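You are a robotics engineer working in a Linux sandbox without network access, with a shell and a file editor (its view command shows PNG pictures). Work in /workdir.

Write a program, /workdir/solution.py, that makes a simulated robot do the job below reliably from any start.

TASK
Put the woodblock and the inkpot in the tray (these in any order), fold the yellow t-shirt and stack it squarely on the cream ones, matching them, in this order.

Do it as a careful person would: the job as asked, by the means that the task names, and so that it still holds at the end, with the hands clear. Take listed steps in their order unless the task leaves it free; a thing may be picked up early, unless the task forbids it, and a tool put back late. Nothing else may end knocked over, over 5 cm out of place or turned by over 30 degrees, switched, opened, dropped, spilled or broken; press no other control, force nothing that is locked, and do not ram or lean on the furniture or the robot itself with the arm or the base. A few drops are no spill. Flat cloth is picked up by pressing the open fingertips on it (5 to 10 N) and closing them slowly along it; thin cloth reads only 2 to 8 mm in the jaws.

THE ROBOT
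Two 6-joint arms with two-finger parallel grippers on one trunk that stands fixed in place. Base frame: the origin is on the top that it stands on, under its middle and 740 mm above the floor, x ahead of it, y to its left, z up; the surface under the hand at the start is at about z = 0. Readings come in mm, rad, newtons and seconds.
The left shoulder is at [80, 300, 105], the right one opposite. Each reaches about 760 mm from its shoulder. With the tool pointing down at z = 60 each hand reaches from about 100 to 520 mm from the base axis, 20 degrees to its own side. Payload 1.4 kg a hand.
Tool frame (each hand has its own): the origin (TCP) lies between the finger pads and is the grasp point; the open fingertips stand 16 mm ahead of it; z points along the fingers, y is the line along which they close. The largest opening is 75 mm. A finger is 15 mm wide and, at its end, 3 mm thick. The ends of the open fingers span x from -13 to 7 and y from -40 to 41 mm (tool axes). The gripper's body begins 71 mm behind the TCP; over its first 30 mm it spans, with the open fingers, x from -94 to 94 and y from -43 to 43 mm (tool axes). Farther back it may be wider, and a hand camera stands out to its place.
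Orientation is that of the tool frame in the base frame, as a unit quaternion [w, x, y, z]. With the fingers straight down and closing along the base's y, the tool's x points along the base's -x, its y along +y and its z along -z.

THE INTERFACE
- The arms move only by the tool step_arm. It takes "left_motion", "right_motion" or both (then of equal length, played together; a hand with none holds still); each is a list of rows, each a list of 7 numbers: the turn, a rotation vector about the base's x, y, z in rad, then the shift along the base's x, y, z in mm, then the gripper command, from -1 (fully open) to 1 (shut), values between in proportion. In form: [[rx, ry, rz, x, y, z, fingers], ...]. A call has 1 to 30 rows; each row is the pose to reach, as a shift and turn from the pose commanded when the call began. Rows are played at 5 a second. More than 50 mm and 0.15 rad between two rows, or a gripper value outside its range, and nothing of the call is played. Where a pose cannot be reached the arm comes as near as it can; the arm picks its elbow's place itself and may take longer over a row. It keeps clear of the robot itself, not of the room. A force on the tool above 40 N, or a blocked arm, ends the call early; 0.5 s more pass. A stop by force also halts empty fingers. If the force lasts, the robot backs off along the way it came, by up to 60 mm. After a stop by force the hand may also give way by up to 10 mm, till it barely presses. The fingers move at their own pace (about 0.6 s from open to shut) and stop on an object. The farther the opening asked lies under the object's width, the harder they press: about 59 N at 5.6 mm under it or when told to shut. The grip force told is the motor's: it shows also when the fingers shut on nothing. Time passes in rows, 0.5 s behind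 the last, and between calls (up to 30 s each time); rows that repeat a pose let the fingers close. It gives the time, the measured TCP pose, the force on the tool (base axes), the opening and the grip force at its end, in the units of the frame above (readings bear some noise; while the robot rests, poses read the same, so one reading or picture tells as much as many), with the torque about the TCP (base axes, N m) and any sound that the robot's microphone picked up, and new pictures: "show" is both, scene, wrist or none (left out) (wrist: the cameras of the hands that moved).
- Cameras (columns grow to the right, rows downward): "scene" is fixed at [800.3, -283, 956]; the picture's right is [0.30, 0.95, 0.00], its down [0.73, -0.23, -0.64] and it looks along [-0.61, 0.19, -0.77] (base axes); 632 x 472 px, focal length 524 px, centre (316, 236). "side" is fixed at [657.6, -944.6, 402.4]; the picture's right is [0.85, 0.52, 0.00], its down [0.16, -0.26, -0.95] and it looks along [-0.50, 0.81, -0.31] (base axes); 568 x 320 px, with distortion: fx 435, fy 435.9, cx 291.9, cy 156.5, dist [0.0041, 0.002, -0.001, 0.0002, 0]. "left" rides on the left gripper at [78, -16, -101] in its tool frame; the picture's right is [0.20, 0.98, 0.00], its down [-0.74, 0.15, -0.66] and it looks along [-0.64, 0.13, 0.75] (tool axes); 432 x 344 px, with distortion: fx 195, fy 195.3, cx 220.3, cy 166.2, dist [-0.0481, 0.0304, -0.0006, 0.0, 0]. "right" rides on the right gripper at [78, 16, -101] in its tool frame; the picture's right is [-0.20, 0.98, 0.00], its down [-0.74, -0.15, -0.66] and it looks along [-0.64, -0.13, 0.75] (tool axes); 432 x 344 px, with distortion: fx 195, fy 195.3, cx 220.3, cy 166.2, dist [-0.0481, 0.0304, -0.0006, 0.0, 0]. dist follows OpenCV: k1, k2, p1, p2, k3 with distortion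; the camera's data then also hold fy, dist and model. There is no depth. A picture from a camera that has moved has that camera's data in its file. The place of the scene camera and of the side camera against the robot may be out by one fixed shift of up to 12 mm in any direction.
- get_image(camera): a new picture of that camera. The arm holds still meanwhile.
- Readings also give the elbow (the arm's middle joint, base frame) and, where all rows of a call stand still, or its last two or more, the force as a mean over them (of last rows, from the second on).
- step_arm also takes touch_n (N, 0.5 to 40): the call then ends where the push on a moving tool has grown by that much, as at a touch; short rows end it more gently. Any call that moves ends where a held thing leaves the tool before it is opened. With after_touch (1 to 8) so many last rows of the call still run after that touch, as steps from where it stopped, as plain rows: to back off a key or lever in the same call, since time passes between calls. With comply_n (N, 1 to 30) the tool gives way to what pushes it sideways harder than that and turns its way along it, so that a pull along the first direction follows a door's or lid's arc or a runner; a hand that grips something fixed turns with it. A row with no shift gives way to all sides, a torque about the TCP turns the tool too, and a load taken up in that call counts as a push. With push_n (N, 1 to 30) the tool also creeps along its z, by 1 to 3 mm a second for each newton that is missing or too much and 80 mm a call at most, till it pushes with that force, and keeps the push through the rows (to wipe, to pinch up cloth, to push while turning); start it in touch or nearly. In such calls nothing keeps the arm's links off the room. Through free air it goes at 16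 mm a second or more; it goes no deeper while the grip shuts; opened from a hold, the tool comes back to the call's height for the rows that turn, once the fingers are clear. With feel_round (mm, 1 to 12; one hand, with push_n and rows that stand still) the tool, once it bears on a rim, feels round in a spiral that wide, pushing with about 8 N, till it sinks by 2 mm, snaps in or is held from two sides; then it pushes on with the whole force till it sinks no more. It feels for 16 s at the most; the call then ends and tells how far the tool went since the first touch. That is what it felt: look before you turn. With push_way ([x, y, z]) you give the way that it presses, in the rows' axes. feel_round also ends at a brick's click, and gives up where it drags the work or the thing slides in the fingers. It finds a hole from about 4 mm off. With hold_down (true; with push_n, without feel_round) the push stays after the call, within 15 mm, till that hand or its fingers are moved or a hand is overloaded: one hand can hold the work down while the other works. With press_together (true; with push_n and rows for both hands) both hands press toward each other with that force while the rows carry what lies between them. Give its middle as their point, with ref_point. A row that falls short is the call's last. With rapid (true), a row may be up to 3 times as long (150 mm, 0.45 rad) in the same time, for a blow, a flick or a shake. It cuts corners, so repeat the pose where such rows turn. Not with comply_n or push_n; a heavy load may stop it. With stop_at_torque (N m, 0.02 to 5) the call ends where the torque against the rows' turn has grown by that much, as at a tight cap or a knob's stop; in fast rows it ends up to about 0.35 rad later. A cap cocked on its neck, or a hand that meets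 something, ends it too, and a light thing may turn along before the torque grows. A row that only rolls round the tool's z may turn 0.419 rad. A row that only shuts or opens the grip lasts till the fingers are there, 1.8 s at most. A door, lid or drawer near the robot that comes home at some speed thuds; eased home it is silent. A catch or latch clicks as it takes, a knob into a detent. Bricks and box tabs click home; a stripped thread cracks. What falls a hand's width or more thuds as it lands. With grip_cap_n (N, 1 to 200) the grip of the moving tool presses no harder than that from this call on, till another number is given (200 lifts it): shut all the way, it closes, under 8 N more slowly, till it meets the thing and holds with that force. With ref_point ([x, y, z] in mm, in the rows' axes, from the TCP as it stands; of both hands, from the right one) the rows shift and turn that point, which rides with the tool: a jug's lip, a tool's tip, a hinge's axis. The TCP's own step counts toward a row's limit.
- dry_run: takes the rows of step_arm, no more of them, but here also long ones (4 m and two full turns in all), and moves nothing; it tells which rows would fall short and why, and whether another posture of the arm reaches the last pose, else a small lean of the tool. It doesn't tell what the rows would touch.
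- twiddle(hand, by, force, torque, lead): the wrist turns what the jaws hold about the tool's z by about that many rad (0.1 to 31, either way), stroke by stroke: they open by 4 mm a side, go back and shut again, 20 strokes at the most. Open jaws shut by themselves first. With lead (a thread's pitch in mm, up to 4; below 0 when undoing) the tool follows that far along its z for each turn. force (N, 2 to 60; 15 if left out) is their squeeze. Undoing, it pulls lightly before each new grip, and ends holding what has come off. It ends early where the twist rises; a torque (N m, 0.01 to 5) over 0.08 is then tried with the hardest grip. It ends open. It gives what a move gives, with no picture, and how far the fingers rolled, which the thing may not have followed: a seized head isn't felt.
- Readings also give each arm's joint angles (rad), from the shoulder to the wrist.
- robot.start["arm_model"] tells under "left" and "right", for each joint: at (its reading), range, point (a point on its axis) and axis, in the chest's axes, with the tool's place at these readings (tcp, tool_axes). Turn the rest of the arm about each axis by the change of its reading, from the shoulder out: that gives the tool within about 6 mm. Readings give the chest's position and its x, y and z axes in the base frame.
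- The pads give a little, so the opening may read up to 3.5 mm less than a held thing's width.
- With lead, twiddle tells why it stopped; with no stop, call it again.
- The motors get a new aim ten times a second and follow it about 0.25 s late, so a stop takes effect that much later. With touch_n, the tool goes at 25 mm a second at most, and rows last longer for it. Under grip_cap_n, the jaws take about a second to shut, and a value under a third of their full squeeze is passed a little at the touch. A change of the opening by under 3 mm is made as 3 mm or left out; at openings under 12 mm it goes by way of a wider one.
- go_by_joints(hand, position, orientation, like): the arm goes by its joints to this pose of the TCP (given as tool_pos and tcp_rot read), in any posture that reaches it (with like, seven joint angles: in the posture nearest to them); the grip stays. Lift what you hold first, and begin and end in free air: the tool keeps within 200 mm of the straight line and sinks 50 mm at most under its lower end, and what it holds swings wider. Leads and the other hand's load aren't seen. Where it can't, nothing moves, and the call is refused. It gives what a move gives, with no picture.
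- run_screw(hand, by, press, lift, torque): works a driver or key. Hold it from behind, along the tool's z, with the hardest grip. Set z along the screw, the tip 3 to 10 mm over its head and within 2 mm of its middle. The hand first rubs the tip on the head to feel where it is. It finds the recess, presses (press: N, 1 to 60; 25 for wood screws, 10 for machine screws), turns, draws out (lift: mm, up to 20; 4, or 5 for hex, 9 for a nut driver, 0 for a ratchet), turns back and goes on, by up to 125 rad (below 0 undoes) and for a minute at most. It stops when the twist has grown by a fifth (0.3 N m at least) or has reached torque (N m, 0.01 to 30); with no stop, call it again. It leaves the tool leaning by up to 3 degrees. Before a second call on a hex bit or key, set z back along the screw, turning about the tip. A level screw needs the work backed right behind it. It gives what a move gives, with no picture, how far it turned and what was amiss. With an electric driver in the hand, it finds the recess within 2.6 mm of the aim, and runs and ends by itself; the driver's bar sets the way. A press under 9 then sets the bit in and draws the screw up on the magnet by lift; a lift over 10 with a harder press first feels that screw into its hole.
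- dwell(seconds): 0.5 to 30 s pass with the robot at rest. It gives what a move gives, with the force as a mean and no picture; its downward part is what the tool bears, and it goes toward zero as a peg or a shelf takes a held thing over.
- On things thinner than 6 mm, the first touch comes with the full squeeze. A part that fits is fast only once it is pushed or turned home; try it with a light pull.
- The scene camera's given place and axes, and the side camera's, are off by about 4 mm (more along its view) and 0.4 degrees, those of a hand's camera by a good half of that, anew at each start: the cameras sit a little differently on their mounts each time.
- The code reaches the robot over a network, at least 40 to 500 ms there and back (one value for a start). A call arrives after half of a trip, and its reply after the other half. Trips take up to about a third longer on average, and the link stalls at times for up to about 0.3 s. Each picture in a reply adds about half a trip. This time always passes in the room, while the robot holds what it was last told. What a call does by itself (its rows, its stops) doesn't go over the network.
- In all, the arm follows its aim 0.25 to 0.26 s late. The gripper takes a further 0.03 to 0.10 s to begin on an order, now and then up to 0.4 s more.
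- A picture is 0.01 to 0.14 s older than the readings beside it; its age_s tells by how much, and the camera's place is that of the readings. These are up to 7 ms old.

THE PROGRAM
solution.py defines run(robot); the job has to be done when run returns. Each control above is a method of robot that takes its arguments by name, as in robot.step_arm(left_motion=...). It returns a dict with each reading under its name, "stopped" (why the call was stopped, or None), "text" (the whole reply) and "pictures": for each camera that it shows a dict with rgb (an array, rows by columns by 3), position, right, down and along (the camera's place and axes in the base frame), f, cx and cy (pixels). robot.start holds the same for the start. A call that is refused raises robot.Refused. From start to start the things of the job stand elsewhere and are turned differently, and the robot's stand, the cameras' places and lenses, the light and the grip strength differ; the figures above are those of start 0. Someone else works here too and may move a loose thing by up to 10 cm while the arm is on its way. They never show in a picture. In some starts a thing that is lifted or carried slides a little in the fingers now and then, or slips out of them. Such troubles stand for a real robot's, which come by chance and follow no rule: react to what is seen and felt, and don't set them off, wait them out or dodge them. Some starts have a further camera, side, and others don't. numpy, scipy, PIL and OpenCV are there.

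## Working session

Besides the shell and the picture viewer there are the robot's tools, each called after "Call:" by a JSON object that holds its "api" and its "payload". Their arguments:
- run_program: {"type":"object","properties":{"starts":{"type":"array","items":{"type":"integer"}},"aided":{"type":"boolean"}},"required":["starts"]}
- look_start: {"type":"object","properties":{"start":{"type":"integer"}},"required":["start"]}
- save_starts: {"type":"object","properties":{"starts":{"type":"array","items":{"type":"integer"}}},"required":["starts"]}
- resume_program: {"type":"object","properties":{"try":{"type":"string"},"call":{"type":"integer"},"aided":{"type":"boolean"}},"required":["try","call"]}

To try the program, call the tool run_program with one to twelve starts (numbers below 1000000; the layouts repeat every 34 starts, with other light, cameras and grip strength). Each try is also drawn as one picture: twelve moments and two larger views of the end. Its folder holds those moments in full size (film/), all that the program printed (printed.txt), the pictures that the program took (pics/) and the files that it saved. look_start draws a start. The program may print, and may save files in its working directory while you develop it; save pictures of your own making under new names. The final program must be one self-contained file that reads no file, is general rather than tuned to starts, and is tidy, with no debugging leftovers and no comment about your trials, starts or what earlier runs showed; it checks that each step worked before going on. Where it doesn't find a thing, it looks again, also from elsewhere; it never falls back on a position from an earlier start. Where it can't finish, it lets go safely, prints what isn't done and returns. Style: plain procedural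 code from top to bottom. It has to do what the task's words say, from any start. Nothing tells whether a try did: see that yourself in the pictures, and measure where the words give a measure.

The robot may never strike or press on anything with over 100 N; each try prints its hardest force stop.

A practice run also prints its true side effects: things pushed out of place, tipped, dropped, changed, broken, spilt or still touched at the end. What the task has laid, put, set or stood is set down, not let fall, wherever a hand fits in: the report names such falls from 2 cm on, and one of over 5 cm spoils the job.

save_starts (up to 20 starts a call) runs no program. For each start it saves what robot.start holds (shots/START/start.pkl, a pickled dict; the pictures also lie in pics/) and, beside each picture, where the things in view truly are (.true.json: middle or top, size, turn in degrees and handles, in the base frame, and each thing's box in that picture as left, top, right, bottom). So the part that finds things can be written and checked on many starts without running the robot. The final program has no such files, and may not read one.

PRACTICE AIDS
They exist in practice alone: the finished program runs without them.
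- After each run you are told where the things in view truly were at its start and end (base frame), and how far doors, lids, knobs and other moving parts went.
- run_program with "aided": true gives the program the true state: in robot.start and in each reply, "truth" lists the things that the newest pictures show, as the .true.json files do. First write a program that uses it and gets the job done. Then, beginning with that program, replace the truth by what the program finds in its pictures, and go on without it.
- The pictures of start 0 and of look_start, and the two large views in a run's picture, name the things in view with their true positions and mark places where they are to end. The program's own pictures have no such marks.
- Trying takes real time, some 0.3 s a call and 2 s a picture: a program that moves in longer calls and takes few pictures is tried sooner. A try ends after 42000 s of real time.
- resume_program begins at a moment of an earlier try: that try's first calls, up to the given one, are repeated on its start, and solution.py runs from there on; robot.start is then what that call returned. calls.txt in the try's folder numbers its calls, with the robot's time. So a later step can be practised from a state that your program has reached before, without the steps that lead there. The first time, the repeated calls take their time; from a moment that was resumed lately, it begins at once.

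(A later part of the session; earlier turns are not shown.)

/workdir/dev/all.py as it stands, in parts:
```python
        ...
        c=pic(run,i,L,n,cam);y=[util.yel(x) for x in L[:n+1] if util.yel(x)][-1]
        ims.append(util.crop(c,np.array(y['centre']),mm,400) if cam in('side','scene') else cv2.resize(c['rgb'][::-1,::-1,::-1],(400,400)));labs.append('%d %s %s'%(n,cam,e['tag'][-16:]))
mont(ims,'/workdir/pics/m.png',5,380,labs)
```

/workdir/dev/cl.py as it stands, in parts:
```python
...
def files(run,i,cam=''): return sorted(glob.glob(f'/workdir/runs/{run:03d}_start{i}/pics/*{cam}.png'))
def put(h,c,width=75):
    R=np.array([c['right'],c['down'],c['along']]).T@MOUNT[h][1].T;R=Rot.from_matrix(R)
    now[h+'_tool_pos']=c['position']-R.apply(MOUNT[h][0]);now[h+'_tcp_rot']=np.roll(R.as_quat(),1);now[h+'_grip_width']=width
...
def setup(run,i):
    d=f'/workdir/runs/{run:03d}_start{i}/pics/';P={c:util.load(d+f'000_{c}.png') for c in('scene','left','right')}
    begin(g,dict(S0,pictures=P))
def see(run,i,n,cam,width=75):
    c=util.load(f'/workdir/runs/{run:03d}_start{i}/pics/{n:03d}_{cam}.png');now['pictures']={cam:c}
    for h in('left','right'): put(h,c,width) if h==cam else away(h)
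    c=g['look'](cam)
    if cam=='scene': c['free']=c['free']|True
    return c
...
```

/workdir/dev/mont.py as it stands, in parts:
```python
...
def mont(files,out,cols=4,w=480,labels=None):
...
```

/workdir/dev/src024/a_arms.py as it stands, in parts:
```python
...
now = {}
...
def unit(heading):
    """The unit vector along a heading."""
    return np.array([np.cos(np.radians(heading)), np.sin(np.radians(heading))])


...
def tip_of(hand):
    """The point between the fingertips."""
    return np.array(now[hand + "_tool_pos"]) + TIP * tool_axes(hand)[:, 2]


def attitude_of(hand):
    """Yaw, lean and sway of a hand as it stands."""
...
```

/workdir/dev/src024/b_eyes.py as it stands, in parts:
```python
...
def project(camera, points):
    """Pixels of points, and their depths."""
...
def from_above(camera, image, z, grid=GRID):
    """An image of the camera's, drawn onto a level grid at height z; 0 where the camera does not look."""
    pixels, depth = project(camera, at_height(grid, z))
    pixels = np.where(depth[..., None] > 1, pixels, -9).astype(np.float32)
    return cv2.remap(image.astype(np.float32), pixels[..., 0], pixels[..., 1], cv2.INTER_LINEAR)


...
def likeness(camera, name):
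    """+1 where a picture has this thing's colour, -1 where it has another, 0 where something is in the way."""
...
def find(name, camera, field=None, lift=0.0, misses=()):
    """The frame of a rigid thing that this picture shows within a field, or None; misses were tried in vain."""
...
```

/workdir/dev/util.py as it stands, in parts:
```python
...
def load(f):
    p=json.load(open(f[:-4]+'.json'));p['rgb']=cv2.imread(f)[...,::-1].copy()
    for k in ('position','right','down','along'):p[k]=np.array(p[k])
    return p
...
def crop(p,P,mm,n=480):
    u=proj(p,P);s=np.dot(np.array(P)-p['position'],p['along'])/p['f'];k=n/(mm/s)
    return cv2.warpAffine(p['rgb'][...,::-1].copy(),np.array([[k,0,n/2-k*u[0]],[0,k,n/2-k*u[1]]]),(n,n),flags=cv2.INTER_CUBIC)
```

View /workdir/pics/m.png

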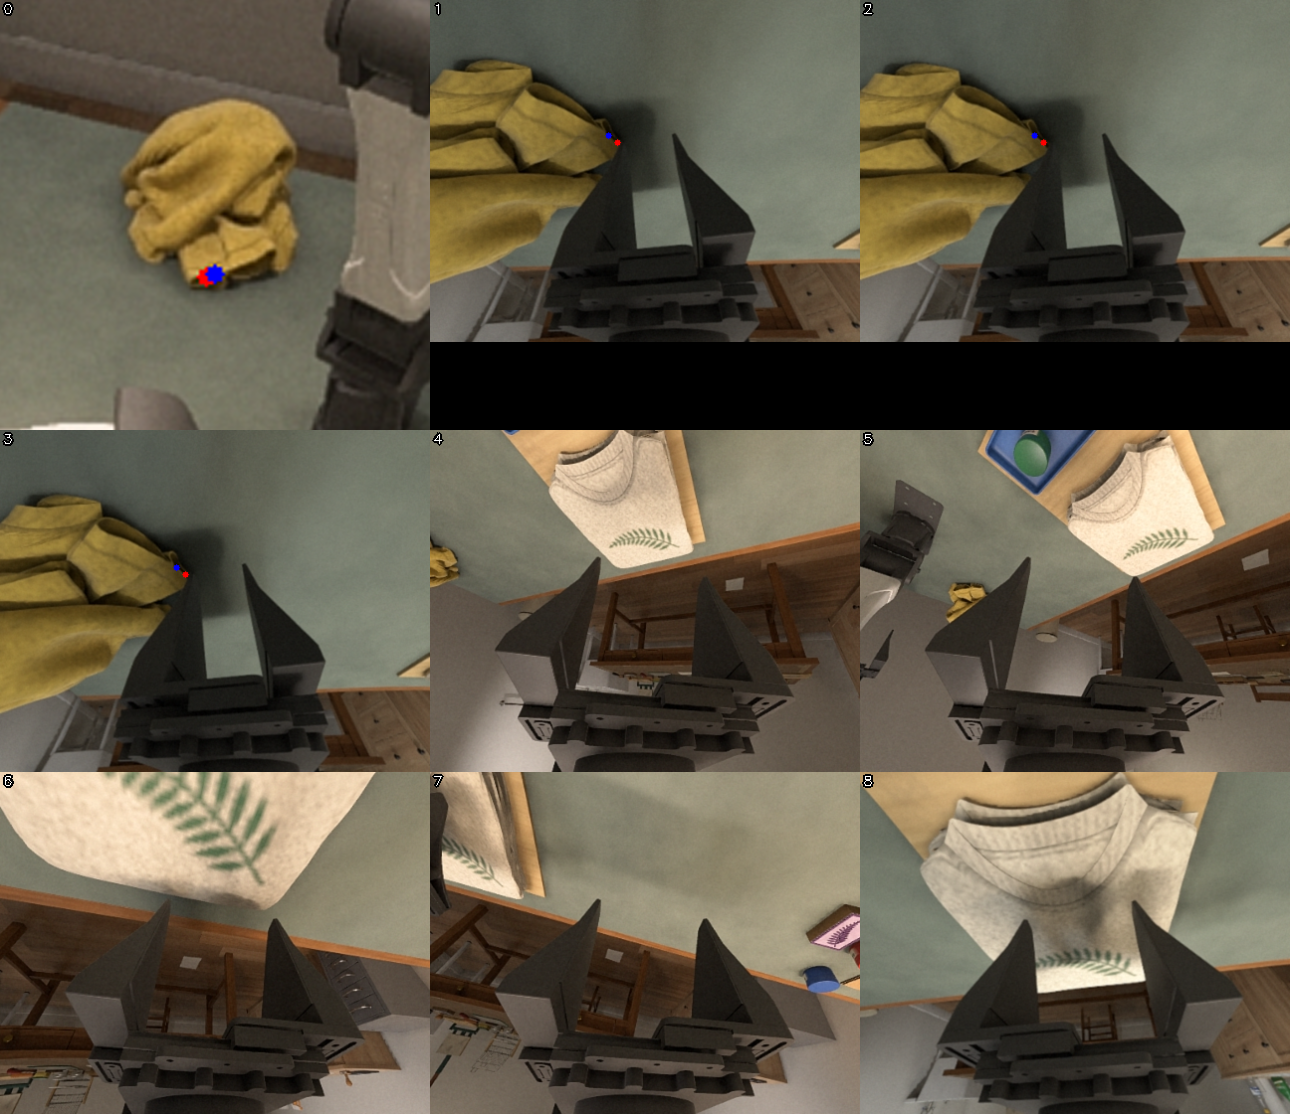

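```bash
cd /workdir/dev; cat > t61.py <<'E'
from cl import *
setup(24,374);ims=[];print(now['table'])
for n in(1,2,3,27,28,29,30,35,36,37,38,39,40):
    c=see(24,374,n,'scene');now['fits']=[]
    print(n,find('tray',c),find('pile',c,(np.array([359,42]),150)),now['fits'])
    if n in(1,2,3,37,38,39):
        ims.append(c['rgb'][...,::-1].copy())
    if n in (1,38,39):
        P=np.array([300,40,30.]);s=likeness(c,'pile');ims.append(util.crop(dict(c,rgb=np.dstack([(s*127+128).astype(np.uint8)]*3)),P,500))
        u=project(c,np.array([[380,42,48.],[340,0,48],[420,80,48],[330,90,48]]))[0].astype(int)
        print([[c[k][b,a].round(2) for k in('warm','golden','bright')] for a,b in u])
mont(ims,'/workdir/pics/m.png',3,430)
E
python3 t61.py
```

```text
{'scene': array([0. , 0.2, 4.9], dtype=float32), 'left': array([0. , 0.2, 5. ], dtype=float32), 'right': array([-0. ,  0.1,  4.7], dtype=float32)}
1 None None [('tray', []), ('pile', [0.4])]
[[0.14, 0.02, -1.18], [0.08, -0.08, -0.53], [0.09, -0.05, -0.59], [0.09, -0.01, 0.48]]
2 None None [('tray', []), ('pile', [0.2])]
3 [172.5  58.   -2. ] None [('tray', [0.94]), ('pile', [0.47])]
27 None None [('tray', []), ('pile', [0.35])]
28 [173.3  58.1  -2. ] None [('tray', [0.59]), ('pile', [0.23])]
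29 None None [('tray', []), ('pile', [0.22])]
30 None None [('tray', []), ('pile', [0.44])]
35 None None [('tray', []), ('pile', [0.48])]
36 None None [('tray', []), ('pile', [0.21])]
37 [173.3  58.1  -2. ] None [('tray', [0.59]), ('pile', [0.34])]
38 None None [('tray', []), ('pile', [0.16])]
[[0.06, 0.02, 0.43], [0.11, -0.01, 0.37], [0.03, 0.02, 0.42], [0.08, -0.02, 0.53]]
39 None None [('tray', []), ('pile', [0.42])]
[[0.12, -0.01, -1.2], [0.08, -0.07, -0.19], [0.09, -0.03, -0.59], [0.08, -0.0, 0.5]]
40 None None [('tray', []), ('pile', [0.21])]
```

View /workdir/pics/m.png

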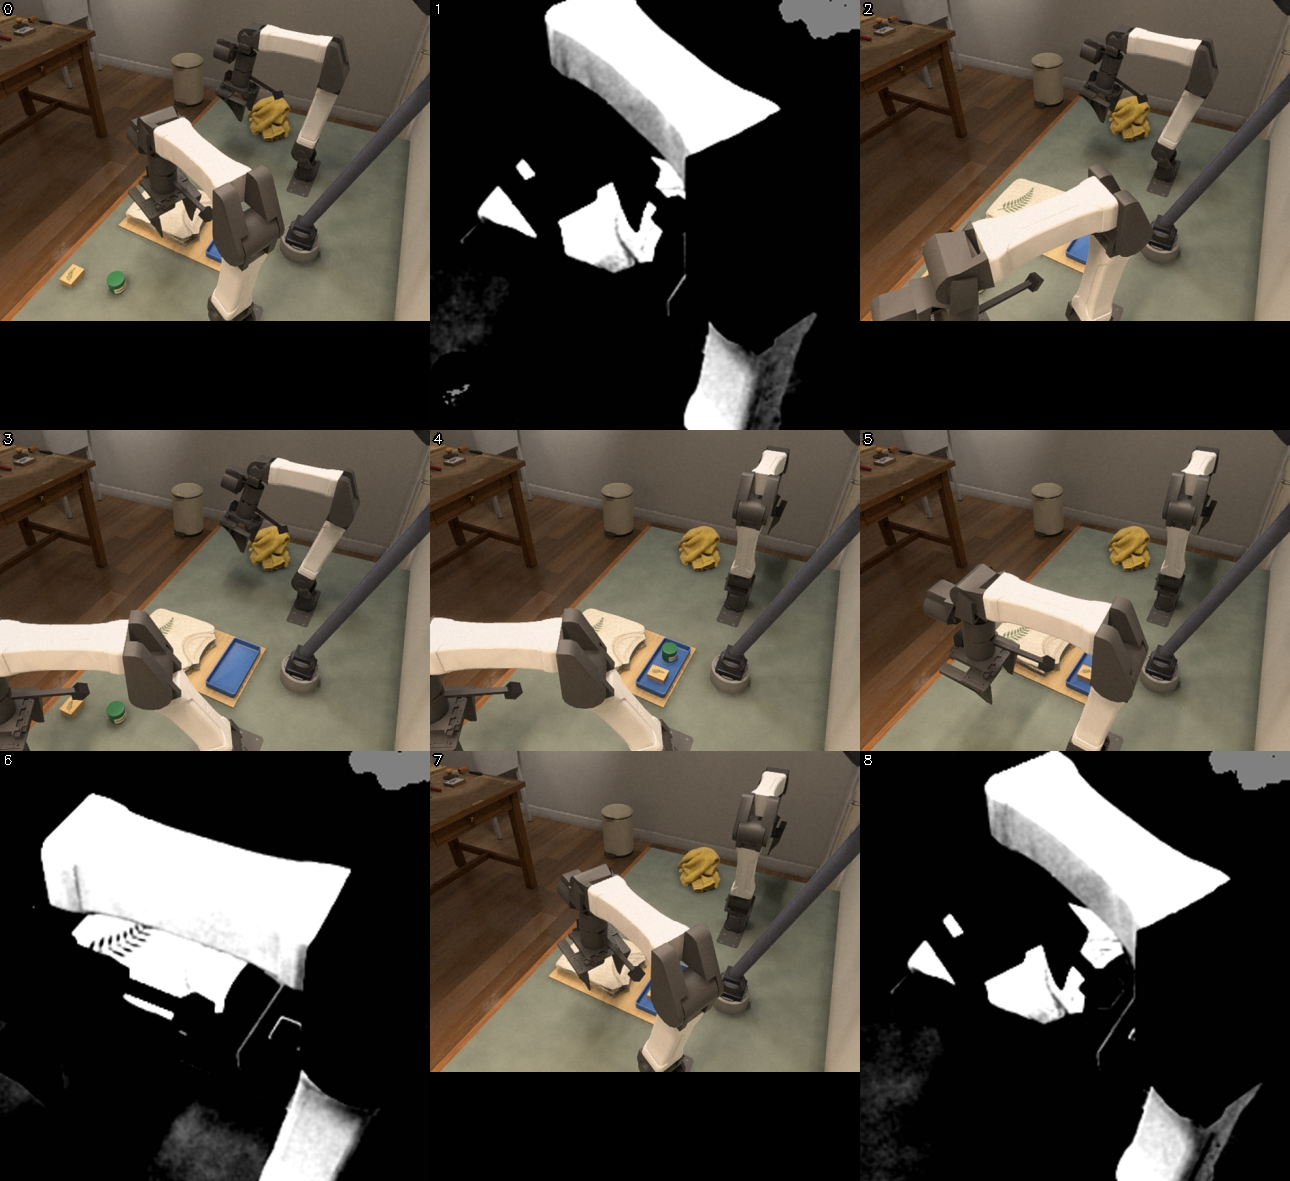

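```bash
cd /workdir/dev; cat > t62.py <<'E'
"""end views of clean runs: last scene picture from above in the pile's frame, and the film's last frame"""
from cl import *
run=int(sys.argv[1]);ims=[];labs=[]
END=eval(open('/workdir/dev/ends.txt').read())
for i in map(int,sys.argv[2:]):
    P=np.array(END[i],float);f=files(run,i,'scene')[-1];c=util.load(f)
    ims.append(util.crop(c,np.array([*P[:2],50]),400,420));labs.append('%d cam %s'%(i,c['position'].round().astype(int).tolist()))
    s=np.arange(-170,170,0.8);G=np.stack(np.meshgrid(-s,-s,indexing='ij'),-1);G=P[:2]+G[...,:1]*unit(P[2])+G[...,1:]*unit(P[2]+90)
    im=from_above(c,c['rgb'][...,::-1],60,G).astype(np.uint8)
    q=lambda a,b:(int((170-b)/0.8),int((170-a)/0.8))
    cv2.rectangle(im,q(114,94),q(-114,-94),(255,0,0),1);ims.append(im);labs.append('top')
mont(ims,'/workdir/pics/m.png',4,400,labs)
E
cat > ends.txt <<'E'
{375:(435,248,-11),376:(402,40,0),377:(432,-13,-10),378:(414,34,-3),379:(408,83,-8),380:(362,-27,-12),381:(395,32,0),382:(452,321,-2),383:(339,77,6),384:(423,362,-2),385:(414,128,9),
}
E
python3 t62.py 24 375 376 377 378 379 380; cp ../pics/m.png ../pics/m1.png; python3 t62.py 24 381 382 383 384 385; ls ../runs/024_start379/film
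```

```text
00_0s.png
01_14s.png
02_28s.png
03_38s.png
04_52s.png
05_66s.png
06_76s.png
07_93s.png
08_116s.png
09_149s.png
10_159s.png
11_173s.png
```

View /workdir/pics/m1.png

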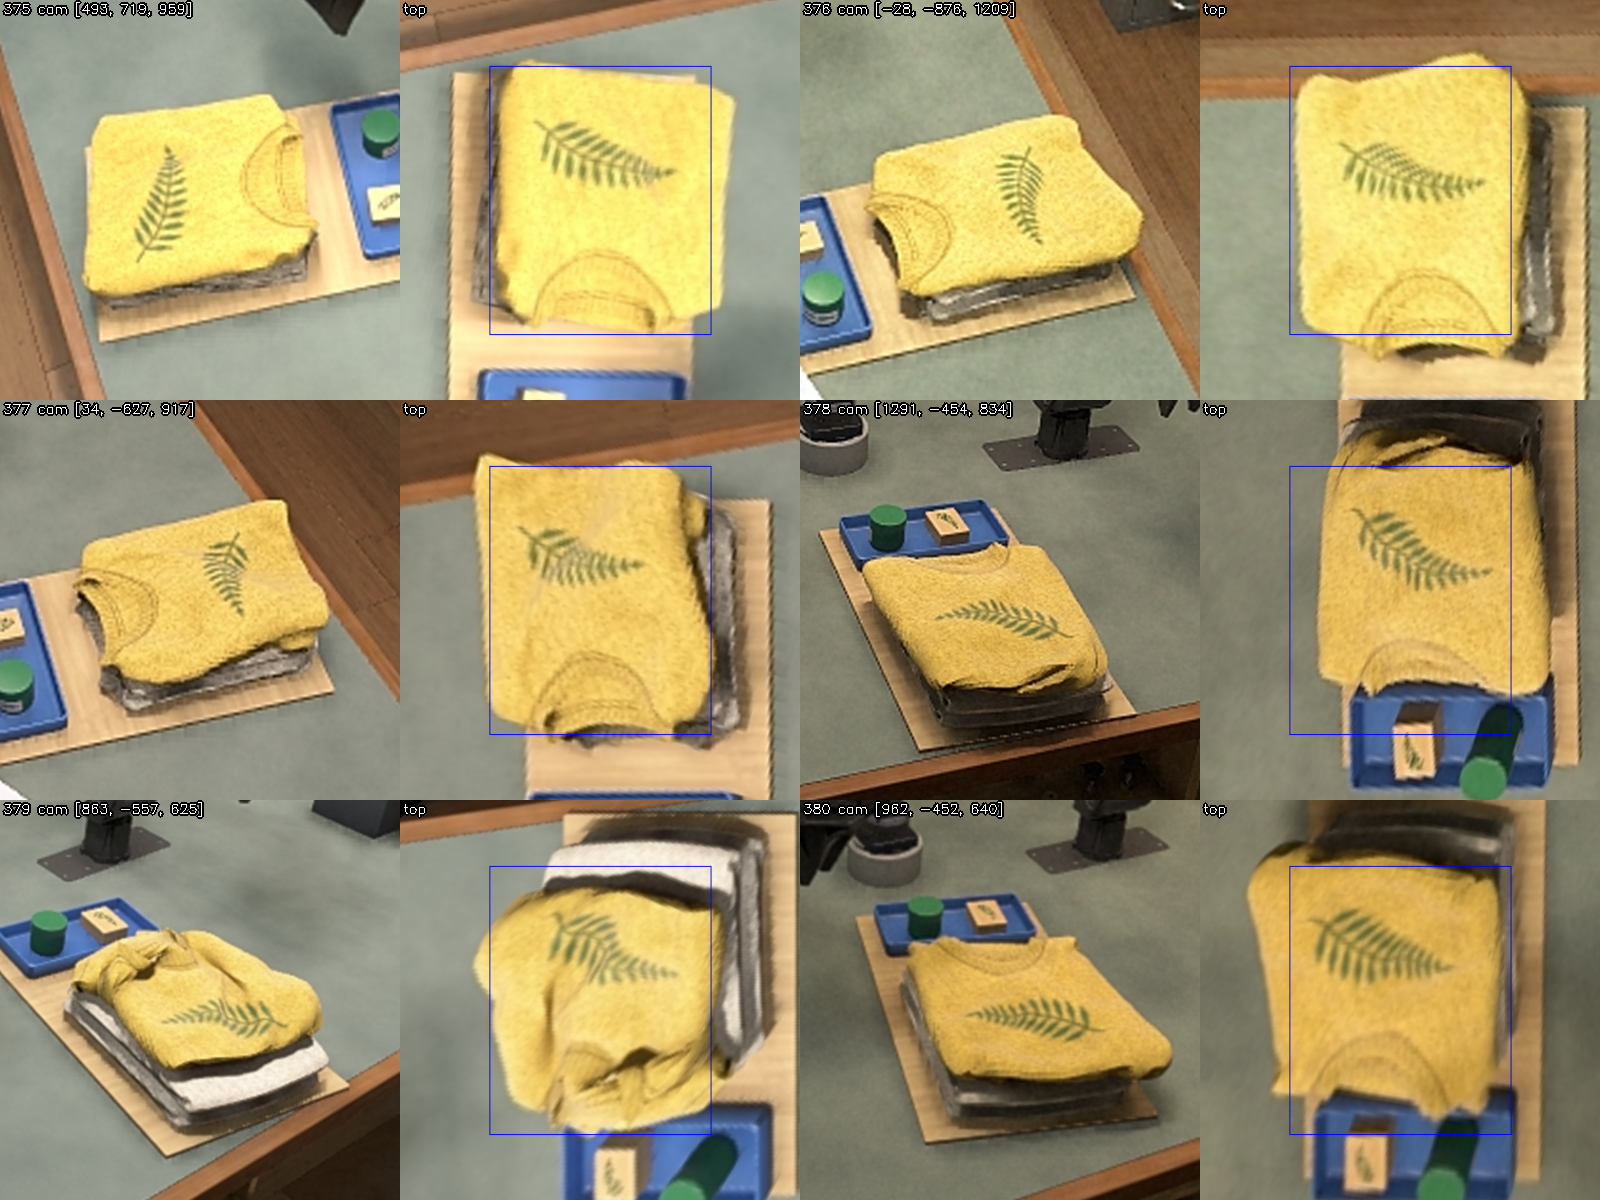

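View /workdir/pics/m.png

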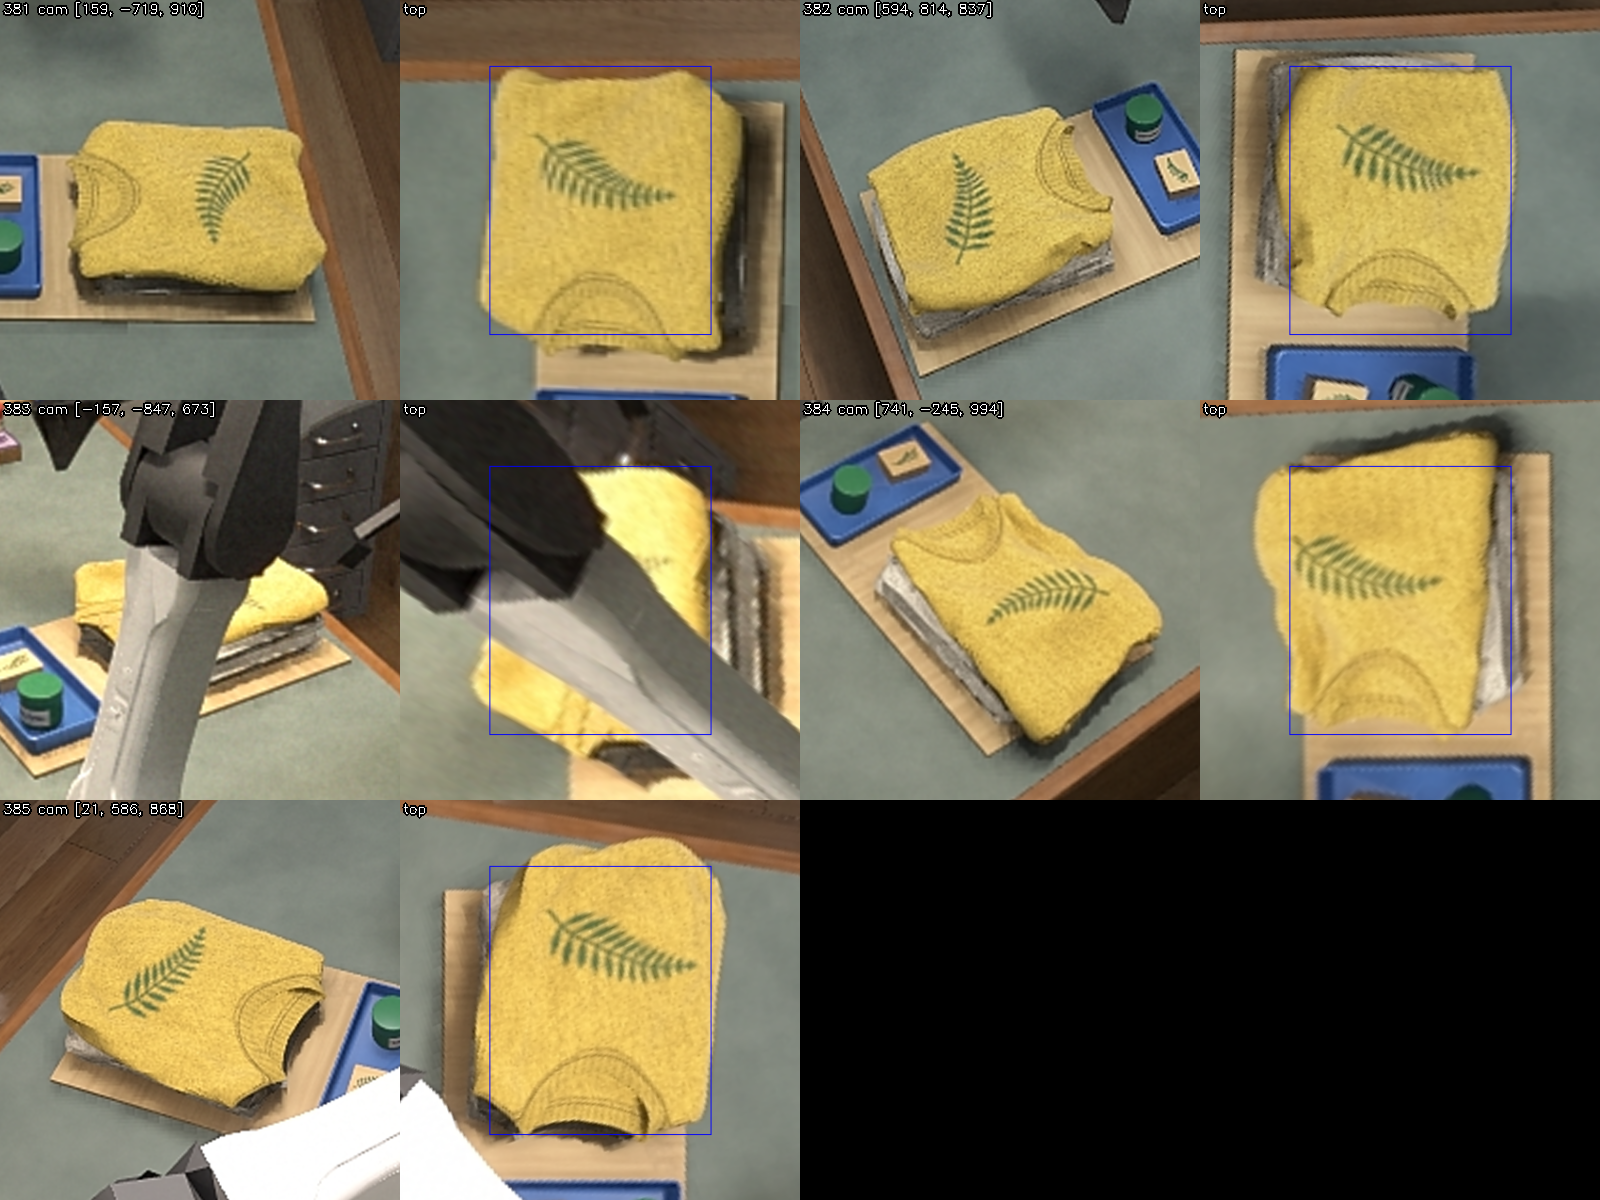

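```bash
cd /workdir/dev; cat > t63.py <<'E'
"""all pictures of a clean run from number n on: scene ones cropped round a point"""
from cl import *
run,i,n0,n1=map(int,sys.argv[1:5]);P=np.array(eval(sys.argv[5]),float);mm=float(sys.argv[6]);ims=[];labs=[]
for f in files(run,i):
    n=int(f.split('/')[-1][:3])
    if n0<=n<=n1:
        c=util.load(f);cam=f.split('_')[-1][:-4]
        ims.append(util.crop(c,P,mm,400)[40:360] if cam=='scene' else c['rgb'][...,::-1].copy());labs.append(f.split('/')[-1][:-4])
mont(ims,'/workdir/pics/m.png',4,400,labs)
E
ls ../runs/024_start379/pics/*.png | xargs -n1 basename | tr '\n' ' '; echo; cat ../runs/024_start379/calls.txt | awk '{printf "%s:%s ",$1,$2}'; echo;  ls ../runs/024_start384/pics/*.png | xargs -n1 basename | tr '\n' ' '; python3 t63.py 24 379 22 60 "[340,-130,20]" 750
```

```text
000_left.png 000_right.png 000_scene.png 000_side.png 001_scene.png 002_left.png 003_left.png 006_left.png 009_left.png 010_left.png 012_left.png 014_left.png 017_left.png 019_scene.png 020_scene.png 021_scene.png 027_scene.png 028_scene.png 029_left.png 030_left.png 030_right.png 032_scene.png 033_right.png 040_scene.png 041_left.png 041_right.png 053_scene.png 054_left.png 054_right.png 058_left.png 058_right.png 069_left.png 069_right.png 073_left.png 073_right.png 076_scene.png 082_scene.png 
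1:1.7 2:4.1 3:5.7 4:8.3 5:12.0 6:14.2 7:16.1 8:19.2 9:20.9 10:23.9 11:27.9 12:29.9 13:31.5 14:32.7 15:34.3 16:36.3 17:38.2 18:40.2 19:41.9 20:47.3 21:48.9 22:50.6 23:52.4 24:54.8 25:57.6 26:60.4 27:62.6 28:64.1 29:66.5 30:71.2 31:73.2 32:76.0 33:79.2 34:81.1 35:88.3 36:93.3 37:94.4 38:98.6 39:99.8 40:101.6 41:103.8 42:106.2 43:107.9 44:116.0 45:118.5 46:120.2 47:121.1 48:128.9 49:132.6 50:135.0 51:137.1 52:138.1 53:139.6 54:142.1 55:149.3 56:152.4 57:155.2 58:157.4 59:159.2 60:161.2 61:162.9 62:168.9 63:170.5 64:172.8 
000_left.png 000_right.png 000_scene.png 000_side.png 001_scene.png 002_left.png 003_left.png 006_left.png 009_left.png 010_left.png 012_left.png 014_left.png 017_left.png 020_scene.png 021_scene.png 022_scene.png 028_scene.png 034_scene.png 035_scene.png 036_left.png 037_scene.png 038_right.png 045_scene.png 046_left.png 046_right.png 057_scene.png 063_scene.png 069_scene.png 075_scene.png 076_scene.png 077_left.png 081_left.png 081_right.png 098_left.png 098_right.png 102_scene.png 108_scene.png 113_scene.png 118_scene.png 123_scene.png 
```

View /workdir/pics/m.png

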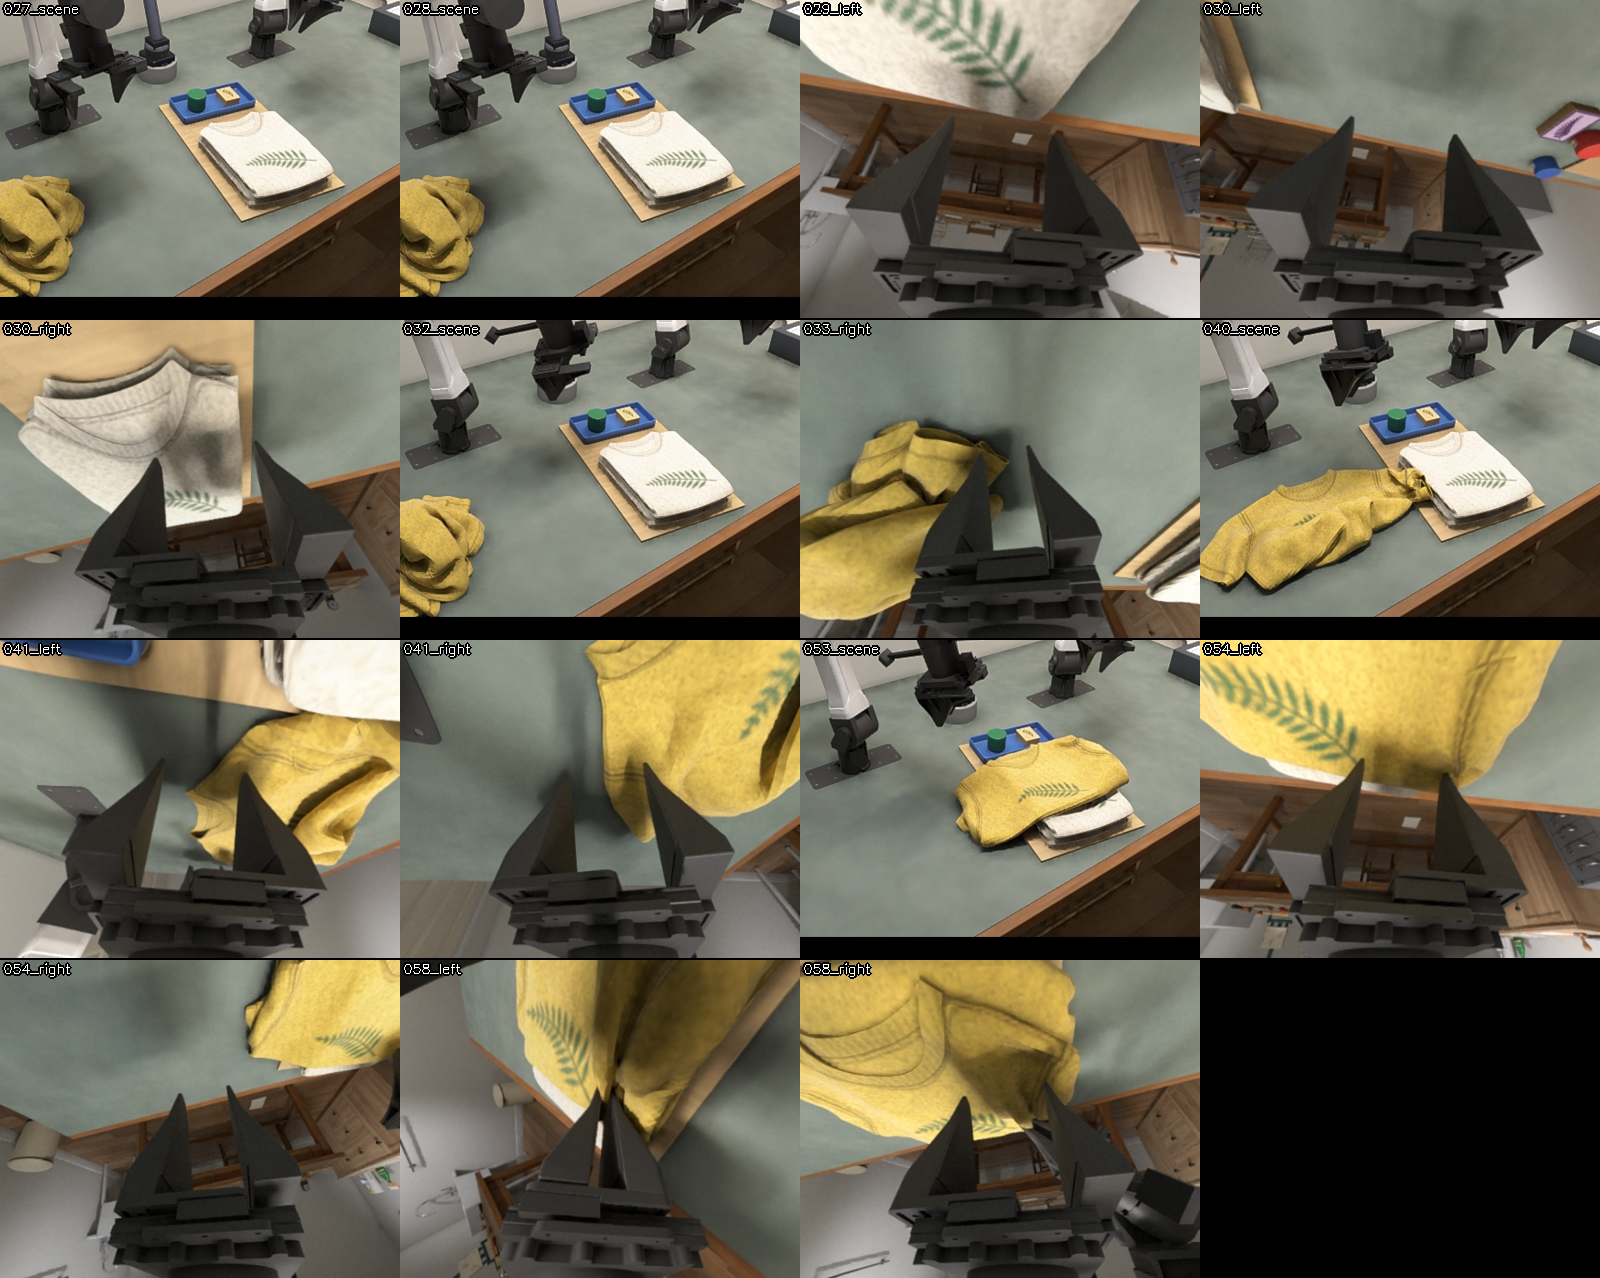

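```bash
cd /workdir/dev; python3 - <<'E'
from cl import *
ims=[];labs=[];P=np.array([415,60,50.])
for n in(53,76):
    c=util.load(f'../runs/024_start379/pics/{n:03d}_scene.png');ims.append(util.crop(c,P,520,520)[50:470]);labs.append(str(n))
for f in sorted(glob.glob('../runs/024_start379/film/*.png'))[7:11]:
    ims.append(cv2.imread(f));labs.append(f.split('/')[-1])
for n,cam in((54,'left'),(58,'left'),(58,'right'),(69,'left'),(69,'right'),(73,'right')):
    f=f'../runs/024_start379/pics/{n:03d}_{cam}.png';c=util.load(f);put(cam,c);ims.append(cv2.imread(f));labs.append('%d %s %s'%(n,cam,tip_of(cam).round()));print(n,cam,tip_of(cam),np.array(attitude_of(cam)))
mont(ims,'/workdir/pics/m.png',3,520,labs)
E
```

```text
54 left [419.8  40.1  83.2] [-9.6  9.7  0. ]
58 left [428.   35.3  53.3] [ -9.   -6.3 -47.3]
58 right [343.3  44.   85.1] [-9.1 19.9  0.2]
69 left [340.6  71.  114.8] [-39.1   5.3  -0.4]
69 right [ 289.6 -299.5  170.8] [-0.  15.6  4.7]
73 right [449.4 -85.1 112.5] [28.8 14.5  0.5]
```

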